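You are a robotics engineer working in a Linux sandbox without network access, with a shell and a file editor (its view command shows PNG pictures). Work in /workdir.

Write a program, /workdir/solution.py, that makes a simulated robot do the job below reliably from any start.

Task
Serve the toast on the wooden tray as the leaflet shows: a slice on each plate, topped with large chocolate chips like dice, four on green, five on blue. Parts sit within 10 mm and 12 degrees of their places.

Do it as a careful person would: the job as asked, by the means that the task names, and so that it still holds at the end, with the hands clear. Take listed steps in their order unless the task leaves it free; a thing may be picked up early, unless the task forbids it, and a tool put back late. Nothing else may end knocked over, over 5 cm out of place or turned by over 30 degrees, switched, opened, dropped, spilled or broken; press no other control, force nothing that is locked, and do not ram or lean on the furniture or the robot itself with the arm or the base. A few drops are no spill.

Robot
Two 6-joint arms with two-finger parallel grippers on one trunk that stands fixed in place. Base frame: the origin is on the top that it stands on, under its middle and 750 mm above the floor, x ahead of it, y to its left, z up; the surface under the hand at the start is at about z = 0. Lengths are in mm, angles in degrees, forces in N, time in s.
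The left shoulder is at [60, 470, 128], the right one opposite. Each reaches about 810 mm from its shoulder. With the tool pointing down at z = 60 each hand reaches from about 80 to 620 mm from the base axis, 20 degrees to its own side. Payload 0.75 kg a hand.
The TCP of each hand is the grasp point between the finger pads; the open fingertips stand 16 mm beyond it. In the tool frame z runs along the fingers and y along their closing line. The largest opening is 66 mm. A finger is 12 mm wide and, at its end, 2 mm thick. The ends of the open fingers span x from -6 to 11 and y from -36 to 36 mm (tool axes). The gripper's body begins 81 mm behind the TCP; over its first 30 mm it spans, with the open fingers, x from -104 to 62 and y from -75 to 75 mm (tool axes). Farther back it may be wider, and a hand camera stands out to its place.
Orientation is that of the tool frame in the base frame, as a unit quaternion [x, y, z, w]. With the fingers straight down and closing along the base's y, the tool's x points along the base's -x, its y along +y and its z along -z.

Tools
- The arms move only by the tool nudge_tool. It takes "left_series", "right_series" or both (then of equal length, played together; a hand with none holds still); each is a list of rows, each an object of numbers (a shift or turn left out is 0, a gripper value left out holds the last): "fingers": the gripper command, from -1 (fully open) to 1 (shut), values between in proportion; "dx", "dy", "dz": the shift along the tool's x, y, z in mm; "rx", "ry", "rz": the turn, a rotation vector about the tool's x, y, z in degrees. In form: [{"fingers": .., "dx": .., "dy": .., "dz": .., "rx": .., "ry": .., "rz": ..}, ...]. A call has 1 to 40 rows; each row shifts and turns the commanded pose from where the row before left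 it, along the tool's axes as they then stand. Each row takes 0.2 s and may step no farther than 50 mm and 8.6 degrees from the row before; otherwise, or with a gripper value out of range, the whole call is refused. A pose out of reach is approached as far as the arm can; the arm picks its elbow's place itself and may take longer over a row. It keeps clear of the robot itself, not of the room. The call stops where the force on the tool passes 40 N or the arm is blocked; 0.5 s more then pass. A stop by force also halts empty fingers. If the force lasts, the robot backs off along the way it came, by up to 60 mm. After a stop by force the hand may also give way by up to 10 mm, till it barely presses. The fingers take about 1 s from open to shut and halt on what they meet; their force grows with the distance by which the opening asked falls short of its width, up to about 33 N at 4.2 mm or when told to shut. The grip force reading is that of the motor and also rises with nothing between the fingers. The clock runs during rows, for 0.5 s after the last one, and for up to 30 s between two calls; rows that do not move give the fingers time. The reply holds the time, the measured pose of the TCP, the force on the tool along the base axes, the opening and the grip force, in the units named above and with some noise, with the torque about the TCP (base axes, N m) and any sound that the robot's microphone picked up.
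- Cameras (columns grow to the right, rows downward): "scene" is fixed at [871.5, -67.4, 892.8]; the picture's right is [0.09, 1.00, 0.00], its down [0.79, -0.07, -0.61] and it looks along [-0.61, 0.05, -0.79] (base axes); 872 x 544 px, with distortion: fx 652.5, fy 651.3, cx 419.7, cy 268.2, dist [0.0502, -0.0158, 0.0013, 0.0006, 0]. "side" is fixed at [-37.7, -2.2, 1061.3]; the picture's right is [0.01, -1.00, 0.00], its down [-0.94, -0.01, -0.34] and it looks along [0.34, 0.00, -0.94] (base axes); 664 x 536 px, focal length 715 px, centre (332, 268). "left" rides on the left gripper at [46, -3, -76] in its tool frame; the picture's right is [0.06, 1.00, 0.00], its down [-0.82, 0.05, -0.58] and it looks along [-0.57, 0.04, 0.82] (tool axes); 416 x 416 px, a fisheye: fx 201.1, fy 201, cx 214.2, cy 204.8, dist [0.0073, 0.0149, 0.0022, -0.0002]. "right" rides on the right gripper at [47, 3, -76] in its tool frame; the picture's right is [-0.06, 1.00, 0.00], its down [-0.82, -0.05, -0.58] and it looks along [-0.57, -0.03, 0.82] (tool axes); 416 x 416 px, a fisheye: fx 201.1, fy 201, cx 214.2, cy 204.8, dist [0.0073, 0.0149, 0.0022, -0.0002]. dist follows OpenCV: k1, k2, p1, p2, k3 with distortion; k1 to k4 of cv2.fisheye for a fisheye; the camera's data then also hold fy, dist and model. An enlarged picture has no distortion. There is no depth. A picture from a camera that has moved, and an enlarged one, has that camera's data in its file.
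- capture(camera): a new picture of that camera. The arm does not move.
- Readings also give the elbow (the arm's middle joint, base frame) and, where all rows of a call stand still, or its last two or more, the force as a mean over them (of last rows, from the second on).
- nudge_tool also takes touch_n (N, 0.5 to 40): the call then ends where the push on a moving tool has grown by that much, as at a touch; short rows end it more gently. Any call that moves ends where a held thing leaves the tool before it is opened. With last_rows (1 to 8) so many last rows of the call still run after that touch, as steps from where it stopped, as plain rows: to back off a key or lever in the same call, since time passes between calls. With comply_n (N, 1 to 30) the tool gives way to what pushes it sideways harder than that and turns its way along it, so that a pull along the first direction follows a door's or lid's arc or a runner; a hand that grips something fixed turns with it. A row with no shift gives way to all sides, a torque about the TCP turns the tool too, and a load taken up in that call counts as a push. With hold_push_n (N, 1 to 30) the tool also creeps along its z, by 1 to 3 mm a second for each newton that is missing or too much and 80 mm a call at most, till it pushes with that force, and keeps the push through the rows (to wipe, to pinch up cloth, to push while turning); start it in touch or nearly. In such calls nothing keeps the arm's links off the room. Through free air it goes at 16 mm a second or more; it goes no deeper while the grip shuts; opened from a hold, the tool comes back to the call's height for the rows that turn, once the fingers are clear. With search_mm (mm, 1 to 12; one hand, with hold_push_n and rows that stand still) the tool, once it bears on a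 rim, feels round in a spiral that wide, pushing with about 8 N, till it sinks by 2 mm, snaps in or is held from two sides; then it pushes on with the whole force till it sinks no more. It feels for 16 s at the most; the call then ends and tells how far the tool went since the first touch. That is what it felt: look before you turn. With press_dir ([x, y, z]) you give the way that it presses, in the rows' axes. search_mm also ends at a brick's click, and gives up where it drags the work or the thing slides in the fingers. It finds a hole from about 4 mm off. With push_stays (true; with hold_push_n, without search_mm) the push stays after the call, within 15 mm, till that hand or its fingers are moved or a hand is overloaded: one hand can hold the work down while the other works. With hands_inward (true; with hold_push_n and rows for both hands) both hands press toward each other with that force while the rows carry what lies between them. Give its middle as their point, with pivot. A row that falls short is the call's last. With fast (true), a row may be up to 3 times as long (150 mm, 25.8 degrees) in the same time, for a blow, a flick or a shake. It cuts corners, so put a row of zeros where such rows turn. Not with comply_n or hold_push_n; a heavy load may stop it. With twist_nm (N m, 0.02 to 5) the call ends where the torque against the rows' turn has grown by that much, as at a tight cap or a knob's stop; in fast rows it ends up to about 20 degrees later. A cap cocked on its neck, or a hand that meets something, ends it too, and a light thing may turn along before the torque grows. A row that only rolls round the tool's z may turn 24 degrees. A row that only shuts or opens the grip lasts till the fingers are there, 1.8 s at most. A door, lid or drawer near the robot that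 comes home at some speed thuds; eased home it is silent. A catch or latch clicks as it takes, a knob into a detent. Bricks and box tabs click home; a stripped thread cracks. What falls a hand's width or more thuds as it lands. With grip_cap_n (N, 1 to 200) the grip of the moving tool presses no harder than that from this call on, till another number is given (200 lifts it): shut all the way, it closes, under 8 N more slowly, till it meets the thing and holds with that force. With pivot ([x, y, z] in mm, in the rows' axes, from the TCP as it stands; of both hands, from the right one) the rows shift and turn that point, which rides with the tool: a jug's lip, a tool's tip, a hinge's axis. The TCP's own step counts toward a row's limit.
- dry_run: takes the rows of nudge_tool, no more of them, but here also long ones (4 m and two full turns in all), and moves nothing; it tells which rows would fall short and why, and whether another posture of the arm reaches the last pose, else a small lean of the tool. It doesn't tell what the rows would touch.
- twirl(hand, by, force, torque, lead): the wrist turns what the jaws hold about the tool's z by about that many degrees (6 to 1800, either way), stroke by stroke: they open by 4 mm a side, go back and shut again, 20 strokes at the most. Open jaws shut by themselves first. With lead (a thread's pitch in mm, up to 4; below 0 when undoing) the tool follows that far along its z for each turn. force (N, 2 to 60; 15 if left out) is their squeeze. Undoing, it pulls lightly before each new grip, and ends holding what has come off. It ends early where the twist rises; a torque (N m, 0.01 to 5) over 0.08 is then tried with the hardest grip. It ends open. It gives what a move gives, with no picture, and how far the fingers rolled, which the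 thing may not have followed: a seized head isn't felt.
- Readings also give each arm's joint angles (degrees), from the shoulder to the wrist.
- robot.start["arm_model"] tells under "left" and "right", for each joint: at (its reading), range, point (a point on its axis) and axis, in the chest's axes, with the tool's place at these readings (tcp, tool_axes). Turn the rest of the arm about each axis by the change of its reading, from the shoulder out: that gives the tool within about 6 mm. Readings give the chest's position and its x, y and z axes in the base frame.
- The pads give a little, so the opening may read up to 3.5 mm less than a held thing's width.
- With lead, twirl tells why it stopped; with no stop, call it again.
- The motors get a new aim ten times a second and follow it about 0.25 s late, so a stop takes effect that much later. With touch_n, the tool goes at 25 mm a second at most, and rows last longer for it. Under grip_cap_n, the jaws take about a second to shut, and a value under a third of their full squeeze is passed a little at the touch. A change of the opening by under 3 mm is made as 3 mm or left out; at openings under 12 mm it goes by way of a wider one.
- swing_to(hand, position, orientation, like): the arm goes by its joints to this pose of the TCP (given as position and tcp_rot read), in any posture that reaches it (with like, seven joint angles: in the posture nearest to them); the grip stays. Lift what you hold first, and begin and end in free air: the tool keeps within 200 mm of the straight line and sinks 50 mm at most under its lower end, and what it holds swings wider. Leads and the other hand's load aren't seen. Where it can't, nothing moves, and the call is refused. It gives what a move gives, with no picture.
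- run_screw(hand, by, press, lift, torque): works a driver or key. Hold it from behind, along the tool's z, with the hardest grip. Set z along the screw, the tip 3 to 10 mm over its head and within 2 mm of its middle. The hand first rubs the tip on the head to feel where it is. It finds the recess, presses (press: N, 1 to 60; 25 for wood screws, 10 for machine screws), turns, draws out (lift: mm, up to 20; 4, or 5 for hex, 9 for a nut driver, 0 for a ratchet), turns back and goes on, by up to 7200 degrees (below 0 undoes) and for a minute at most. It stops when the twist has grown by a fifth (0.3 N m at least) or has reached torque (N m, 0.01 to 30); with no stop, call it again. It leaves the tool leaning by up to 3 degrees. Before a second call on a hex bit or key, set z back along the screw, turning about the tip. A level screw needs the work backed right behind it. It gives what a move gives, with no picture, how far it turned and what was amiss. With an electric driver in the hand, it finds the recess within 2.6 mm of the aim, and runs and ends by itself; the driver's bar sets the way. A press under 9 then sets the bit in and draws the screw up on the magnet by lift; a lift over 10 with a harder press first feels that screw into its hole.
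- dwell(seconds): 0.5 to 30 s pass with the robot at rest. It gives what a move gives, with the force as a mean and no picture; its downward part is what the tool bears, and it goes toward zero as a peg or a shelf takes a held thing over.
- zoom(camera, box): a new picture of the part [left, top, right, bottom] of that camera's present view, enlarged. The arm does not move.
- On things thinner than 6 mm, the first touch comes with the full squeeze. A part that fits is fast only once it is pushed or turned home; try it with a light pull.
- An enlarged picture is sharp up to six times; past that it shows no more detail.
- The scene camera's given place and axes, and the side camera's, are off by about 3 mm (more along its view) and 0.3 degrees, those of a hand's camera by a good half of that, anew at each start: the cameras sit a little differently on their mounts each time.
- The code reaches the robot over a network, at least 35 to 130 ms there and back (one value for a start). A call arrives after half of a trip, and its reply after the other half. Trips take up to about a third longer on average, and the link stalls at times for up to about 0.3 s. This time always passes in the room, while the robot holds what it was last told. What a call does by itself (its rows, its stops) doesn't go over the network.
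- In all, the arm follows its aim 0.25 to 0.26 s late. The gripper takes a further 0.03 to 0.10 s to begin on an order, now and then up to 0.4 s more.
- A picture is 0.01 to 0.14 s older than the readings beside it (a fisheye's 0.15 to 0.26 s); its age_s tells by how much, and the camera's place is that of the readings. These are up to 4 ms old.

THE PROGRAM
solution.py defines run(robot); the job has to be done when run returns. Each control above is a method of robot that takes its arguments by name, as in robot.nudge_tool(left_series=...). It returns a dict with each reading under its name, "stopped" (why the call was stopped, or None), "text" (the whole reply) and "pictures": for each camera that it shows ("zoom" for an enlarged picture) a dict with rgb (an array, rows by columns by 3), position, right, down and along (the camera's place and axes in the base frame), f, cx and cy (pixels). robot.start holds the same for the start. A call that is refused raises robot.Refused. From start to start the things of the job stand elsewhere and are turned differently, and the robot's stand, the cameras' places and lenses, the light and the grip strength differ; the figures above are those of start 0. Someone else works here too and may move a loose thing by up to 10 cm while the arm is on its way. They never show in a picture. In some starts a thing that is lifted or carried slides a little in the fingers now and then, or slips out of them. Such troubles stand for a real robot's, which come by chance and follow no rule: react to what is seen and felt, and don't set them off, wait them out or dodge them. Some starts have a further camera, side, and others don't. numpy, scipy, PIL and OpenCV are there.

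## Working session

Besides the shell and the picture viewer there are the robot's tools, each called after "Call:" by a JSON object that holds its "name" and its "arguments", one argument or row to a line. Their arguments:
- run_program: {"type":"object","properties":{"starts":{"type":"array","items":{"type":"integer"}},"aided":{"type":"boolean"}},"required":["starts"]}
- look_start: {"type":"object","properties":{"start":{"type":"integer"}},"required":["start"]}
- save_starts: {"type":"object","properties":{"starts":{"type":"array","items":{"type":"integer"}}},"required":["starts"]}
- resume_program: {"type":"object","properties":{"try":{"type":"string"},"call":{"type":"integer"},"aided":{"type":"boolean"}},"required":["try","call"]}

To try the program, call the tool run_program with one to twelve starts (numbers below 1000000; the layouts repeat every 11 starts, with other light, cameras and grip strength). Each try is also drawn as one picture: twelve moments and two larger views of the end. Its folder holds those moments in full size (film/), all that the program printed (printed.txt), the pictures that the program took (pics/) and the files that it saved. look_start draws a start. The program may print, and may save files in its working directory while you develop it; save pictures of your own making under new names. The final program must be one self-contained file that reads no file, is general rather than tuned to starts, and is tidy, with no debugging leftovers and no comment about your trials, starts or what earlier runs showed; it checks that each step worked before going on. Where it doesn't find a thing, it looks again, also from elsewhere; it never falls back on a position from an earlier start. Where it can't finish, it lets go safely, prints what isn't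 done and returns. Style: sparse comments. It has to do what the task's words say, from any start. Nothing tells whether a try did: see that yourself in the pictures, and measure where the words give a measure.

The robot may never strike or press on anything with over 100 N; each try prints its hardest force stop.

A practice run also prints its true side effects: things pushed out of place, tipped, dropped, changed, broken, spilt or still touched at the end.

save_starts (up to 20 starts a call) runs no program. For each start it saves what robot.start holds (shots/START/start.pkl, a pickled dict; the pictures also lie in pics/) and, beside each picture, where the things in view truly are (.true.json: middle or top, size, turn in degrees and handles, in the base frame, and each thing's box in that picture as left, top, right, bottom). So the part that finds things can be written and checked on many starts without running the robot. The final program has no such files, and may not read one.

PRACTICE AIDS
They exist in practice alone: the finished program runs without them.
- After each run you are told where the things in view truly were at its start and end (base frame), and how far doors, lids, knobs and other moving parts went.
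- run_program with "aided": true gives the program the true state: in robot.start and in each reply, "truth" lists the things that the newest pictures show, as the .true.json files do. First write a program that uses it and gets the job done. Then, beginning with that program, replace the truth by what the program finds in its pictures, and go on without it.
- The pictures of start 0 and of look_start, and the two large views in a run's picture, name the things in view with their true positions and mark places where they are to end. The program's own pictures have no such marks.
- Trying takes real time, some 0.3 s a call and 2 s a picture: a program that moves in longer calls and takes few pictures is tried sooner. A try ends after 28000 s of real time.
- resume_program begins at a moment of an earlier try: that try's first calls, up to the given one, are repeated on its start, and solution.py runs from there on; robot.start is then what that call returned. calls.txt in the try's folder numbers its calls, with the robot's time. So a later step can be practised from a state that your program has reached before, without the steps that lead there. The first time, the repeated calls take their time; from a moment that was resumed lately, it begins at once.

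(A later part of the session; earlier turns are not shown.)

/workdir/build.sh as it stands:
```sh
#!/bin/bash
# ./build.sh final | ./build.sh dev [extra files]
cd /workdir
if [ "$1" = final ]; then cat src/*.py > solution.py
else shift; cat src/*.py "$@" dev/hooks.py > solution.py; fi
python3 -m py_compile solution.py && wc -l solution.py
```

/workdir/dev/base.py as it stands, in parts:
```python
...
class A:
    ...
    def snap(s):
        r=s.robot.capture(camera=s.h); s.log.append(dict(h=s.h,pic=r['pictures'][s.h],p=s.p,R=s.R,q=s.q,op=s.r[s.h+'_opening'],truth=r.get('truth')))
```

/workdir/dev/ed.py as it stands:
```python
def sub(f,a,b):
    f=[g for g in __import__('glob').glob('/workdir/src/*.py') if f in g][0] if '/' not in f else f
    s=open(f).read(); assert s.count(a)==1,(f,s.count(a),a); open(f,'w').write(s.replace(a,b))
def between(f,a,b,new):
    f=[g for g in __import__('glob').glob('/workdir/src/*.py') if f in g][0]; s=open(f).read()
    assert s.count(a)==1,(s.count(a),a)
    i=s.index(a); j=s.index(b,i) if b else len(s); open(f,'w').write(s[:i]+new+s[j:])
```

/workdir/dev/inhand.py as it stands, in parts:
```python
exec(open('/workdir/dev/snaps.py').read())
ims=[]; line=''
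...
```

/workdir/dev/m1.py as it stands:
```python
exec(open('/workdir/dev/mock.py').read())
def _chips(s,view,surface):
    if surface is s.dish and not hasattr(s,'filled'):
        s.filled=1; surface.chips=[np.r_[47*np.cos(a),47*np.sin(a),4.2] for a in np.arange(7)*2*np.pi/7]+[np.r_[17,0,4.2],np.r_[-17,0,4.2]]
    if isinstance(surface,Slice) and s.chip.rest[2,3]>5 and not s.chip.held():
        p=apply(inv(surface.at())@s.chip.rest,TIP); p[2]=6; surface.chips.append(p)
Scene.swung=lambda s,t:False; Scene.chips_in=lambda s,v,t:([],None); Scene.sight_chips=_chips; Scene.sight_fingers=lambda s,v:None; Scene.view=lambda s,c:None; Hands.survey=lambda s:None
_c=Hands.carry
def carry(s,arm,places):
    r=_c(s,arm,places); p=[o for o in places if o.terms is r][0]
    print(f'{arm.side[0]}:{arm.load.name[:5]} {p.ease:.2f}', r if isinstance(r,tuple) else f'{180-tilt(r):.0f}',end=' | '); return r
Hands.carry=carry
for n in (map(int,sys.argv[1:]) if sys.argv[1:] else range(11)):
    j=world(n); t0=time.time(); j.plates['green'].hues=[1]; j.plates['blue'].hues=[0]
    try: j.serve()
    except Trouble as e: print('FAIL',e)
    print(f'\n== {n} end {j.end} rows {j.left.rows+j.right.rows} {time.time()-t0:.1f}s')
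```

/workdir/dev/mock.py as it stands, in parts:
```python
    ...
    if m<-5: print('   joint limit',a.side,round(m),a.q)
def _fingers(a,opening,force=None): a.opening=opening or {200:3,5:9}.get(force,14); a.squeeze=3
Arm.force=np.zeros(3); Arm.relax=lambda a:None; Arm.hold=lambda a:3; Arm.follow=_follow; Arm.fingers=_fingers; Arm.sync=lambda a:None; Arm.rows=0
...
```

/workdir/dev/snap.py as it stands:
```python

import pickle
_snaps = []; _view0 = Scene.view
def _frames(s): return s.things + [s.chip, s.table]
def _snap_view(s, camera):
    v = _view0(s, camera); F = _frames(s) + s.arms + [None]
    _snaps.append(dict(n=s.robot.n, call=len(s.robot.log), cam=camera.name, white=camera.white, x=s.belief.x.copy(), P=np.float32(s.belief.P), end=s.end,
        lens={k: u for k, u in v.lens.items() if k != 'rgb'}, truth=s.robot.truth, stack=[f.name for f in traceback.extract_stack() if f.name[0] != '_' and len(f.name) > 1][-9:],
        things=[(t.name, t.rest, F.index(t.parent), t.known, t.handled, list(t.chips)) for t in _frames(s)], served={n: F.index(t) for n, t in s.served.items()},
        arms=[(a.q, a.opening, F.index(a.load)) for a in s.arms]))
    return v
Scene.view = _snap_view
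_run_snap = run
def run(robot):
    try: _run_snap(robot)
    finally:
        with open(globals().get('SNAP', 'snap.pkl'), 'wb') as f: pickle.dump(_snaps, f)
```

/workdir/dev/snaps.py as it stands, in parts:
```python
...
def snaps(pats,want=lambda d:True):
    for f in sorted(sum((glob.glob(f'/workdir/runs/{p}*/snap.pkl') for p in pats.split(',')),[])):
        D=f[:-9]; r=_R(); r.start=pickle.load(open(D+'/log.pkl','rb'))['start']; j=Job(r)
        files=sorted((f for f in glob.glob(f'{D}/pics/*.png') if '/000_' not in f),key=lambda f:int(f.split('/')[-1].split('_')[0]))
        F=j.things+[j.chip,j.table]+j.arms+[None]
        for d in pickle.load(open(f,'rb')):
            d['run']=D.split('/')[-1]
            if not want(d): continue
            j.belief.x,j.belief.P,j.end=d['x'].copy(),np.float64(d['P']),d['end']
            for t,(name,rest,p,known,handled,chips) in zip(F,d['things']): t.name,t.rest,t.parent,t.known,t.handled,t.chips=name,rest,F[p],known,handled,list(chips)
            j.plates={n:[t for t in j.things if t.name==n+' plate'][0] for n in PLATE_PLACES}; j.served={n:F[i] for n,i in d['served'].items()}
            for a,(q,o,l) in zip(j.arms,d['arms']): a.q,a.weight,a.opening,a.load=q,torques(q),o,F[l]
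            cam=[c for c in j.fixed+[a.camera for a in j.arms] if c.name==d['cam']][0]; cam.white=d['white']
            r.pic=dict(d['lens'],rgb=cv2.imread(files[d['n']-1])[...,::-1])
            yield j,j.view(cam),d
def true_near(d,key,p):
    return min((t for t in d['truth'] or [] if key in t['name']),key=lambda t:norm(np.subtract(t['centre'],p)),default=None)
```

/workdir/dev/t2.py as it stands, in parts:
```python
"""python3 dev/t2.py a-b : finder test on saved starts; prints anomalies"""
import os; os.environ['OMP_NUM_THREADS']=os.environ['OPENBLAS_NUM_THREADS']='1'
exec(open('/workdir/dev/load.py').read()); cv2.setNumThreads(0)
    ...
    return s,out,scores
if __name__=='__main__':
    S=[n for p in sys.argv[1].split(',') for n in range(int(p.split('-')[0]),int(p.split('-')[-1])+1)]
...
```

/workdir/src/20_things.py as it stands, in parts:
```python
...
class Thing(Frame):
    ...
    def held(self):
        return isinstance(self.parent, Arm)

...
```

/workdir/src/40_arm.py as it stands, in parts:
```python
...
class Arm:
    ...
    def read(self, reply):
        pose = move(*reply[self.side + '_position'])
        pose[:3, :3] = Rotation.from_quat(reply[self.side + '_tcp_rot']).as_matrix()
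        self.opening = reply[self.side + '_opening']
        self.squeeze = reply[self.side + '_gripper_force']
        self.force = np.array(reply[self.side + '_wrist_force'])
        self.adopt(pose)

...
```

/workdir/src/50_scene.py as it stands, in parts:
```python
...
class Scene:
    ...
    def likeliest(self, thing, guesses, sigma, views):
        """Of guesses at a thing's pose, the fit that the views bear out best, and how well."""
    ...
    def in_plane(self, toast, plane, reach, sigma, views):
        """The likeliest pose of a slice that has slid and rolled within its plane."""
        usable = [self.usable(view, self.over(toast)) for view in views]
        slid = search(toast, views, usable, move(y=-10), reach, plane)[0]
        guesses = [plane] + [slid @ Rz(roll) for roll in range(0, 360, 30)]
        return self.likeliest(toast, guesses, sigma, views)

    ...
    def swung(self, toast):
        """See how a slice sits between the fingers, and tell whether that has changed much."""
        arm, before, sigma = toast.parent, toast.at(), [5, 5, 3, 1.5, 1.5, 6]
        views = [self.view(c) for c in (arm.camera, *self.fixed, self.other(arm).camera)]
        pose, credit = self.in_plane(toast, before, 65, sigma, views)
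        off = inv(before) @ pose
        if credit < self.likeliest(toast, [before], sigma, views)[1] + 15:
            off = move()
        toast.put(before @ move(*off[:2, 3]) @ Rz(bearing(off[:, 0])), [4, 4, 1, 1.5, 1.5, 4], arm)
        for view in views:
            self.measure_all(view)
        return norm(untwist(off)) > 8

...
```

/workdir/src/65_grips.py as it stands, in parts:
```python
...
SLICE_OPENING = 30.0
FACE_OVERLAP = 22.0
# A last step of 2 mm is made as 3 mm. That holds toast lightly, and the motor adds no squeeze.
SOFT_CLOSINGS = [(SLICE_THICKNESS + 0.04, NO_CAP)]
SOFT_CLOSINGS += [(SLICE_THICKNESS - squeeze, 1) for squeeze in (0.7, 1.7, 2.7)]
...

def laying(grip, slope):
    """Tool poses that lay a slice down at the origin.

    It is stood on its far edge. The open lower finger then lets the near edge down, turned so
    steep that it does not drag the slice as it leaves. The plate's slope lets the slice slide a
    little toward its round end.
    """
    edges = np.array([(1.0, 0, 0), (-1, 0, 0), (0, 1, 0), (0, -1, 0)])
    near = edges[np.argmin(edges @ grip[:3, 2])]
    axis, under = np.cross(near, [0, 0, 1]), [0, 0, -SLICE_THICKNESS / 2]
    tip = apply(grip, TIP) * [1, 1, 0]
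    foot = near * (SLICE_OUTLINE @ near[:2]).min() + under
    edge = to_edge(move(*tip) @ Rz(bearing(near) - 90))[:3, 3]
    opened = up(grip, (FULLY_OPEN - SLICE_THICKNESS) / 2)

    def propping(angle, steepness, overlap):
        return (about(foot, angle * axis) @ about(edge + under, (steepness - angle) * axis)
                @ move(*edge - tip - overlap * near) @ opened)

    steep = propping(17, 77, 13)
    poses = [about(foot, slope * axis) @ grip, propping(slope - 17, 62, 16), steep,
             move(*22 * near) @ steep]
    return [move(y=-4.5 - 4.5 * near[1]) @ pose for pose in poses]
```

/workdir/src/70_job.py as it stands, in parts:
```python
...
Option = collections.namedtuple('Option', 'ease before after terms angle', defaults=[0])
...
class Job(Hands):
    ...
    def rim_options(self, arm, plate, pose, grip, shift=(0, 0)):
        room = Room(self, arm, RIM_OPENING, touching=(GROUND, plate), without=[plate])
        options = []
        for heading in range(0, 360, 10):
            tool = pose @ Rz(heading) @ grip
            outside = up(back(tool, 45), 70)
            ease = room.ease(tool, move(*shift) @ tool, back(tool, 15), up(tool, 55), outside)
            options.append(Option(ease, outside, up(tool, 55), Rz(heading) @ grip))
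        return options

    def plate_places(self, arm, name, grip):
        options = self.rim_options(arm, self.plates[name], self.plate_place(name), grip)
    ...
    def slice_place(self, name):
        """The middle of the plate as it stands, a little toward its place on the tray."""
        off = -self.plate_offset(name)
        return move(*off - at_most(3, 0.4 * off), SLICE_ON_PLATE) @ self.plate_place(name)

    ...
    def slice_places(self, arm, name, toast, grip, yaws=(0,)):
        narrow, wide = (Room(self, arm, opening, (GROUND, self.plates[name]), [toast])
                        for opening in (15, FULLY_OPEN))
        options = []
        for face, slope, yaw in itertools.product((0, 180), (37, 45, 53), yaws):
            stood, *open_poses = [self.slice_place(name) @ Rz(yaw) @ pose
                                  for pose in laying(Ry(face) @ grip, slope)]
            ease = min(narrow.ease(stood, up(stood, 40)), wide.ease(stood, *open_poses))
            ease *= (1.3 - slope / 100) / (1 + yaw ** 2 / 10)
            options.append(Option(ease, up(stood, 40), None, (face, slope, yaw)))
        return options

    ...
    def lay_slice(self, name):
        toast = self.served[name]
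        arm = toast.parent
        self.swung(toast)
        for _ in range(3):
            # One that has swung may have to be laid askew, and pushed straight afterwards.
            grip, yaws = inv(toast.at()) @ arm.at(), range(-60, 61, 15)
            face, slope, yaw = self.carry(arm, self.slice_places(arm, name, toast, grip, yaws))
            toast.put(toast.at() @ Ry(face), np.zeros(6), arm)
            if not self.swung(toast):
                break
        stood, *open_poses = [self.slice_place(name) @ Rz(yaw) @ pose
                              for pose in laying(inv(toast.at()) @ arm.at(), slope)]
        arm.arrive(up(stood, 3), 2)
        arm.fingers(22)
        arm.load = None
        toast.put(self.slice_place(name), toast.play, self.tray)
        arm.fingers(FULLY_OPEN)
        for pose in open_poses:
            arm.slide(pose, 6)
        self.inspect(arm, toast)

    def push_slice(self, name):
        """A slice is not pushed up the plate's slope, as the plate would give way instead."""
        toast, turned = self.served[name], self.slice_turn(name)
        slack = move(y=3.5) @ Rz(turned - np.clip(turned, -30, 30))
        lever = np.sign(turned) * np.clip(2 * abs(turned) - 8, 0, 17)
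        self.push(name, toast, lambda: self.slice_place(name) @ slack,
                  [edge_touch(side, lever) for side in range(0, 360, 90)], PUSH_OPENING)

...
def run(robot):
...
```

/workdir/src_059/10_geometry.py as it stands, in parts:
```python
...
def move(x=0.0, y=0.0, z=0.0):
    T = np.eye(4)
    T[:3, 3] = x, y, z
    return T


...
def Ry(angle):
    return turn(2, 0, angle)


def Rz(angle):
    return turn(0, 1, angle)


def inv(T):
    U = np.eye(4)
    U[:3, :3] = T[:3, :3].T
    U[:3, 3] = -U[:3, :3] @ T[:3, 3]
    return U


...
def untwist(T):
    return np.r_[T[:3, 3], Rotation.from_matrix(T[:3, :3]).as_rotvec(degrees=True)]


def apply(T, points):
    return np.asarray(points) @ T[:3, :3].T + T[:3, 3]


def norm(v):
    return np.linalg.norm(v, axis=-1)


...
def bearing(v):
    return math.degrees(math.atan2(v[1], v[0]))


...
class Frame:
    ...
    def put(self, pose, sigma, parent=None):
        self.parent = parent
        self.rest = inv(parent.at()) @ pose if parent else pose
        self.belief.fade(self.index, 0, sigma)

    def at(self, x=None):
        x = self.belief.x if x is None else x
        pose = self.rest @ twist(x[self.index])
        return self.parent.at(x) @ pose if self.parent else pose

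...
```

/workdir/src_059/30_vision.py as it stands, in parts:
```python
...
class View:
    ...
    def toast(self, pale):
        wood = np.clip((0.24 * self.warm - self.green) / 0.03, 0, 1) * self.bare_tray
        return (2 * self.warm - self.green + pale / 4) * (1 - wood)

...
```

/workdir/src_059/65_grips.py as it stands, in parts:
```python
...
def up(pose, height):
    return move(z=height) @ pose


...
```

View /workdir/pics/m.png

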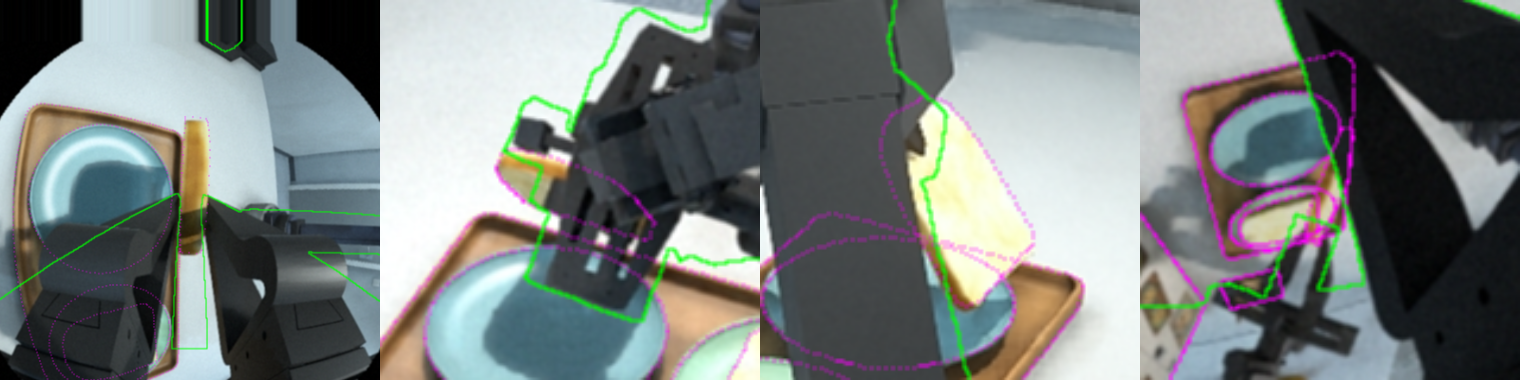

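```bash
cd /workdir; cat dev/snaps.py | head -40; cat > dev/t4.py <<'E'
import os; os.environ['OMP_NUM_THREADS']=os.environ['OPENBLAS_NUM_THREADS']='1'
exec(open('/workdir/dev/snaps.py').read()); cv2.setNumThreads(0)
import multiprocessing as mp
def one(run):
    out=[]; views=[]
    for j,v,d in snaps(run,lambda d:'swung' in d['stack']):
        views.append(v)
        if len(views)>1 and v.camera.parent:
            t=next(t for t in j.rack.slices if t.held()); before=t.at(); sigma=[5,5,3,1.5,1.5,6]
            c=lambda T:apply(T,(0,2.4,0)); u=true_near(d,'slice',c(before))
            if u and norm(c(before)-u['centre'])<60:
                pose,_=j.in_plane(t,before,65,sigma,views)
                cr=lambda T:np.array([j.likeliest(t,[T],sigma,[w])[1] for w in views])
                a,b=cr(before),cr(pose); off=inv(before)@pose
                if _-a.sum()>8 and norm(untwist(off))>8 or norm(c(before)-u['centre'])>8:
                    out.append(f"{run.replace('_start','/')} p{d['n']} e{norm(c(before)-u['centre']):.0f}>{norm(c(pose)-u['centre']):.0f} r{bearing(off[:,0]):.0f} g{_-a.sum():.0f} "+' '.join(f'{x:.0f}>{y:.0f}' for x,y in zip(a,b)))
                else: out.append(None)
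            views=[]
    return out
if __name__=='__main__':
    runs=[f.split('/')[-2] for p in sys.argv[1].split(',') for f in sorted(glob.glob(f'/workdir/runs/{p}*/snap.pkl'))]
    with mp.Pool(2) as p: R=sum(p.map(one,runs),[])
    print(len(R)); X=[r for r in R if r]
    for i in range(0,len(X),2): print(' | '.join(X[i:i+2]))
E
time python3 dev/t4.py 057,058,060
```

```text
"""for job, view, d in snaps('048', want): every picture with the belief as it stood before it was used"""
exec(open('/workdir/dev/load.py').read())
class _R:
    Refused=Exception
    def capture(s,camera): return dict(pictures={camera:s.pic})
def snaps(pats,want=lambda d:True):
    for f in sorted(sum((glob.glob(f'/workdir/runs/{p}*/snap.pkl') for p in pats.split(',')),[])):
        D=f[:-9]; r=_R(); r.start=pickle.load(open(D+'/log.pkl','rb'))['start']; j=Job(r)
        files=sorted((f for f in glob.glob(f'{D}/pics/*.png') if '/000_' not in f),key=lambda f:int(f.split('/')[-1].split('_')[0]))
        F=j.things+[j.chip,j.table]+j.arms+[None]
        for d in pickle.load(open(f,'rb')):
            d['run']=D.split('/')[-1]
            if not want(d): continue
            j.belief.x,j.belief.P,j.end=d['x'].copy(),np.float64(d['P']),d['end']
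            for t,(name,rest,p,known,handled,chips) in zip(F,d['things']): t.name,t.rest,t.parent,t.known,t.handled,t.chips=name,rest,F[p],known,handled,list(chips)
            j.plates={n:[t for t in j.things if t.name==n+' plate'][0] for n in PLATE_PLACES}; j.served={n:F[i] for n,i in d['served'].items()}
            for a,(q,o,l) in zip(j.arms,d['arms']): a.q,a.weight,a.opening,a.load=q,torques(q),o,F[l]
            cam=[c for c in j.fixed+[a.camera for a in j.arms] if c.name==d['cam']][0]; cam.white=d['white']
            r.pic=dict(d['lens'],rgb=cv2.imread(files[d['n']-1])[...,::-1])
            yield j,j.view(cam),d
def true_near(d,key,p):
    return min((t for t in d['truth'] or [] if key in t['name']),key=lambda t:norm(np.subtract(t['centre'],p)),default=None)
83
057/65 p34 e10>10 r-0 g0 -3>-3 -2>-2 1>1 | 057/65 p37 e6>6 r-21 g24 29>27 -16>11 1>2
057/66 p30 e22>34 r-148 g5 -15>-15 -2>5 0>0 | 057/66 p33 e16>14 r177 g26 -6>17 1>-2 3>3
057/66 p87 e3>68 r-27 g9 -6>8 0>0 0>0 | 057/67 p53 e14>16 r-1 g0 9>10 -21>-21 1>2
057/67 p56 e16>17 r-3 g0 9>8 -5>-3 3>-1 | 057/68 p29 e10>12 r-1 g0 17>15 -1>0 4>4
057/68 p32 e8>3 r-27 g40 12>19 -14>12 -6>2 | 057/68 p42 e8>27 r-141 g9 -17>-7 -10>-15 4>4
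057/71 p30 e14>8 r2 g0 10>11 -6>-6 4>3 | 057/71 p33 e9>2 r-25 g27 -0>4 -12>10 -0>0
057/71 p45 e18>1 r-49 g15 22>21 -12>5 0>3 | 057/75 p29 e11>1 r64 g17 20>17 -10>-5 -0>-0
058/65 p30 e9>9 r-0 g0 -7>-11 -2>-2 1>2 | 058/65 p33 e5>6 r-26 g36 14>25 -17>12 3>1
058/66 p29 e11>20 r-10 g3 -5>-11 10>10 0>0 | 058/66 p32 e9>19 r-43 g10 10>24 0>0 1>0
058/66 p49 e28>25 r-68 g51 -40>1 0>9 0>0 | 058/66 p52 e19>14 r2 g0 2>-12 12>13 0>0
058/67 p34 e20>28 r160 g2 -7>-24 -31>-31 2>2 | 058/67 p37 e14>11 r-0 g0 2>6 0>0 -4>-4
058/75 p29 e17>8 r30 g21 17>19 -12>4 1>-2 | 058/75 p32 e8>10 r-0 g0 10>11 2>5 2>-3
058/76 p29 e20>35 r134 g4 -16>3 -3>-22 0>1 | 058/76 p32 e20>3 r-43 g49 4>23 -18>9 0>4
058/76 p47 e5>6 r22 g12 9>22 19>19 0>0 | 060/82 p46 e2>9 r-176 g11 -14>-0 -6>-7 4>1 0>0
060/82 p50 e16>1 r-178 g18 6>11 -10>8 1>1 -2>-2 | 060/89 p38 e13>13 r1 g0 -6>-2 -3>-2 0>0 3>3
060/89 p50 e2>10 r-15 g26 -2>20 -3>-3 0>-3 2>2 | 060/89 p54 e9>3 r7 g4 17>15 9>11 -5>0 5>4
real	0m19.953s
user	0m37.614s
sys	0m0.602s
```

```bash
cd /workdir && python3 - <<'E'
exec(open('/workdir/dev/ed.py').read())
between('50_','        pose, credit = self.in_plane(toast, before, 65','        toast.put(before @ move','''        pose = self.in_plane(toast, before, 65, sigma, views)[0]
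        # The hand's own camera sees it edge on, so the others decide.
        old, new = (self.likeliest(toast, [guess], sigma, views[1:])[1] for guess in (before, pose))
        off = inv(before) @ pose if new > old + 12 else move()
''')
between('65_','def laying(grip, slope):','    axis, under =','''def laying(grip, side, slope):
    """Tool poses that lay a slice down at the origin, from its round end (side 0) or another side.

    It is stood on its far edge. The open lower finger then lets the near edge down, turned so
    steep that it does not drag the slice as it leaves. The plate's slope lets the slice slide a
    little toward its round end.
    """
    near = Rz(side)[:3, 1]
''')
between('70_','        for face, slope, yaw in itertools.product((0, 180), (37','        return options\n\n    def plan_slice','''        for face, side, slope, yaw in itertools.product((0, 180), SIDES, (37, 45, 53), yaws):
            square = -Rz(side)[:, 1] @ Ry(face) @ grip[:, 2]
            if square > 0.64:
                stood, *open_poses = [self.slice_place(name) @ Rz(yaw) @ pose
                                      for pose in laying(Ry(face) @ grip, side, slope)]
                ease = min(narrow.ease(stood, up(stood, 40)), wide.ease(stood, *open_poses))
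                ease *= (1.3 - slope / 100) / (1 + yaw ** 2 / 10)
                options.append(Option(ease, up(stood, 40), None, (face, side, slope, yaw)))
''')
sub('70_','''            square = -Rz(side)[:, 1] @ Ry(face) @ grip[:, 2]
            if square > 0.64:''','''            if Rz(side)[:, 1] @ Ry(face) @ grip[:, 2] < -0.64:''')
sub('70_','''            face, slope, yaw = self.carry(arm, self.slice_places(arm, name, toast, grip, yaws))''','''            places = self.slice_places(arm, name, toast, grip, yaws)
            face, side, slope, yaw = self.carry(arm, places)''')
sub('70_','laying(inv(toast.at()) @ arm.at(), slope)','laying(inv(toast.at()) @ arm.at(), side, slope)')
sub('70_','for side in range(0, 360, 90)], PUSH','for side in SIDES], PUSH')
sub('65_','FACE_OVERLAP = 22.0\n','FACE_OVERLAP = 22.0\nSIDES = (0, 90, 180, 270)\n')
s=open('/workdir/dev/t4.py').read().replace("if _-a.sum()>8 and norm(untwist(off))>8 or norm(c(before)-u['centre'])>8:","if (b-a)[1:].sum()>6 and norm(untwist(off))>8:"); open('/workdir/dev/t4.py','w').write(s)
s=open('/workdir/dev/mock.py').read().replace("a.opening=opening or {200:3,5:9}.get(force,14)","a.opening=opening or {200:3,5:9}.get(force,14)"); open('/workdir/dev/mock.py','w').write(s)
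E
python3 dev/t4.py 057,058,060; python3 dev/m1.py 1 | cut -c1-250; ./build.sh dev dev/talk.py dev/snap.py
```

```text
83
057/65 p37 e6>6 r-21 g24 29>27 -16>11 1>2 | 057/66 p30 e22>34 r-148 g5 -15>-15 -2>5 0>0
057/66 p57 e6>35 r-37 g7 2>-1 0>0 -3>4 | 057/68 p32 e8>3 r-27 g40 12>19 -14>12 -6>2
057/71 p33 e9>2 r-25 g27 -0>4 -12>10 -0>0 | 057/71 p45 e18>1 r-49 g15 22>21 -12>5 0>3
058/65 p33 e5>6 r-26 g36 14>25 -17>12 3>1 | 058/66 p49 e28>25 r-68 g51 -40>1 0>9 0>0
058/75 p29 e17>8 r30 g21 17>19 -12>4 1>-2 | 058/76 p32 e20>3 r-43 g49 4>23 -18>9 0>4
060/82 p50 e16>1 r-178 g18 6>11 -10>8 1>1 -2>-2 | 060/89 p54 e9>3 r7 g4 17>15 9>11 -5>0 5>4
l:green 0.50 45 | r:blue  0.61 45 | l:slice 0.65 (180, 0, 53, 0) | l:slice 0.60 (180, 0, 53, 0) | r:chip 0.61 24 | r:chip 0.52 12 | r:chip 0.72 24 | r:chip 0.61 12 | r:chip 0.77 0 | r:chip 0.72 0 | r:chip 0.78 0 | r:chip 0.75 0 | r:chip 0.80 0 | 
== 1 end 180 rows 1659 30.5s
2227 solution.py
```

```bash
cd /workdir && python3 - <<'E'
exec(open('/workdir/dev/ed.py').read())
sub('70_','slack = move(y=3.5)','slack = move(y=4)')
E
cat dev/noside.py; cat > dev/halfside.py <<'E'

_init_hs = Scene.__init__
def _init_half(s, robot):
    _init_hs(s, robot)
    if int(abs(robot.start['pictures']['scene']['position'][0])) % 2: s.fixed = [c for c in s.fixed if c.name != 'side']; print('no side')
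Scene.__init__ = _init_half
E
./build.sh dev dev/talk.py dev/halfside.py dev/snap.py; cp -r src src_063
```

```text
_init_noside = Scene.__init__
def _noside(s, robot):
    _init_noside(s, robot); s.fixed = [c for c in s.fixed if c.name != 'side']
Scene.__init__ = _noside
2233 solution.py
```

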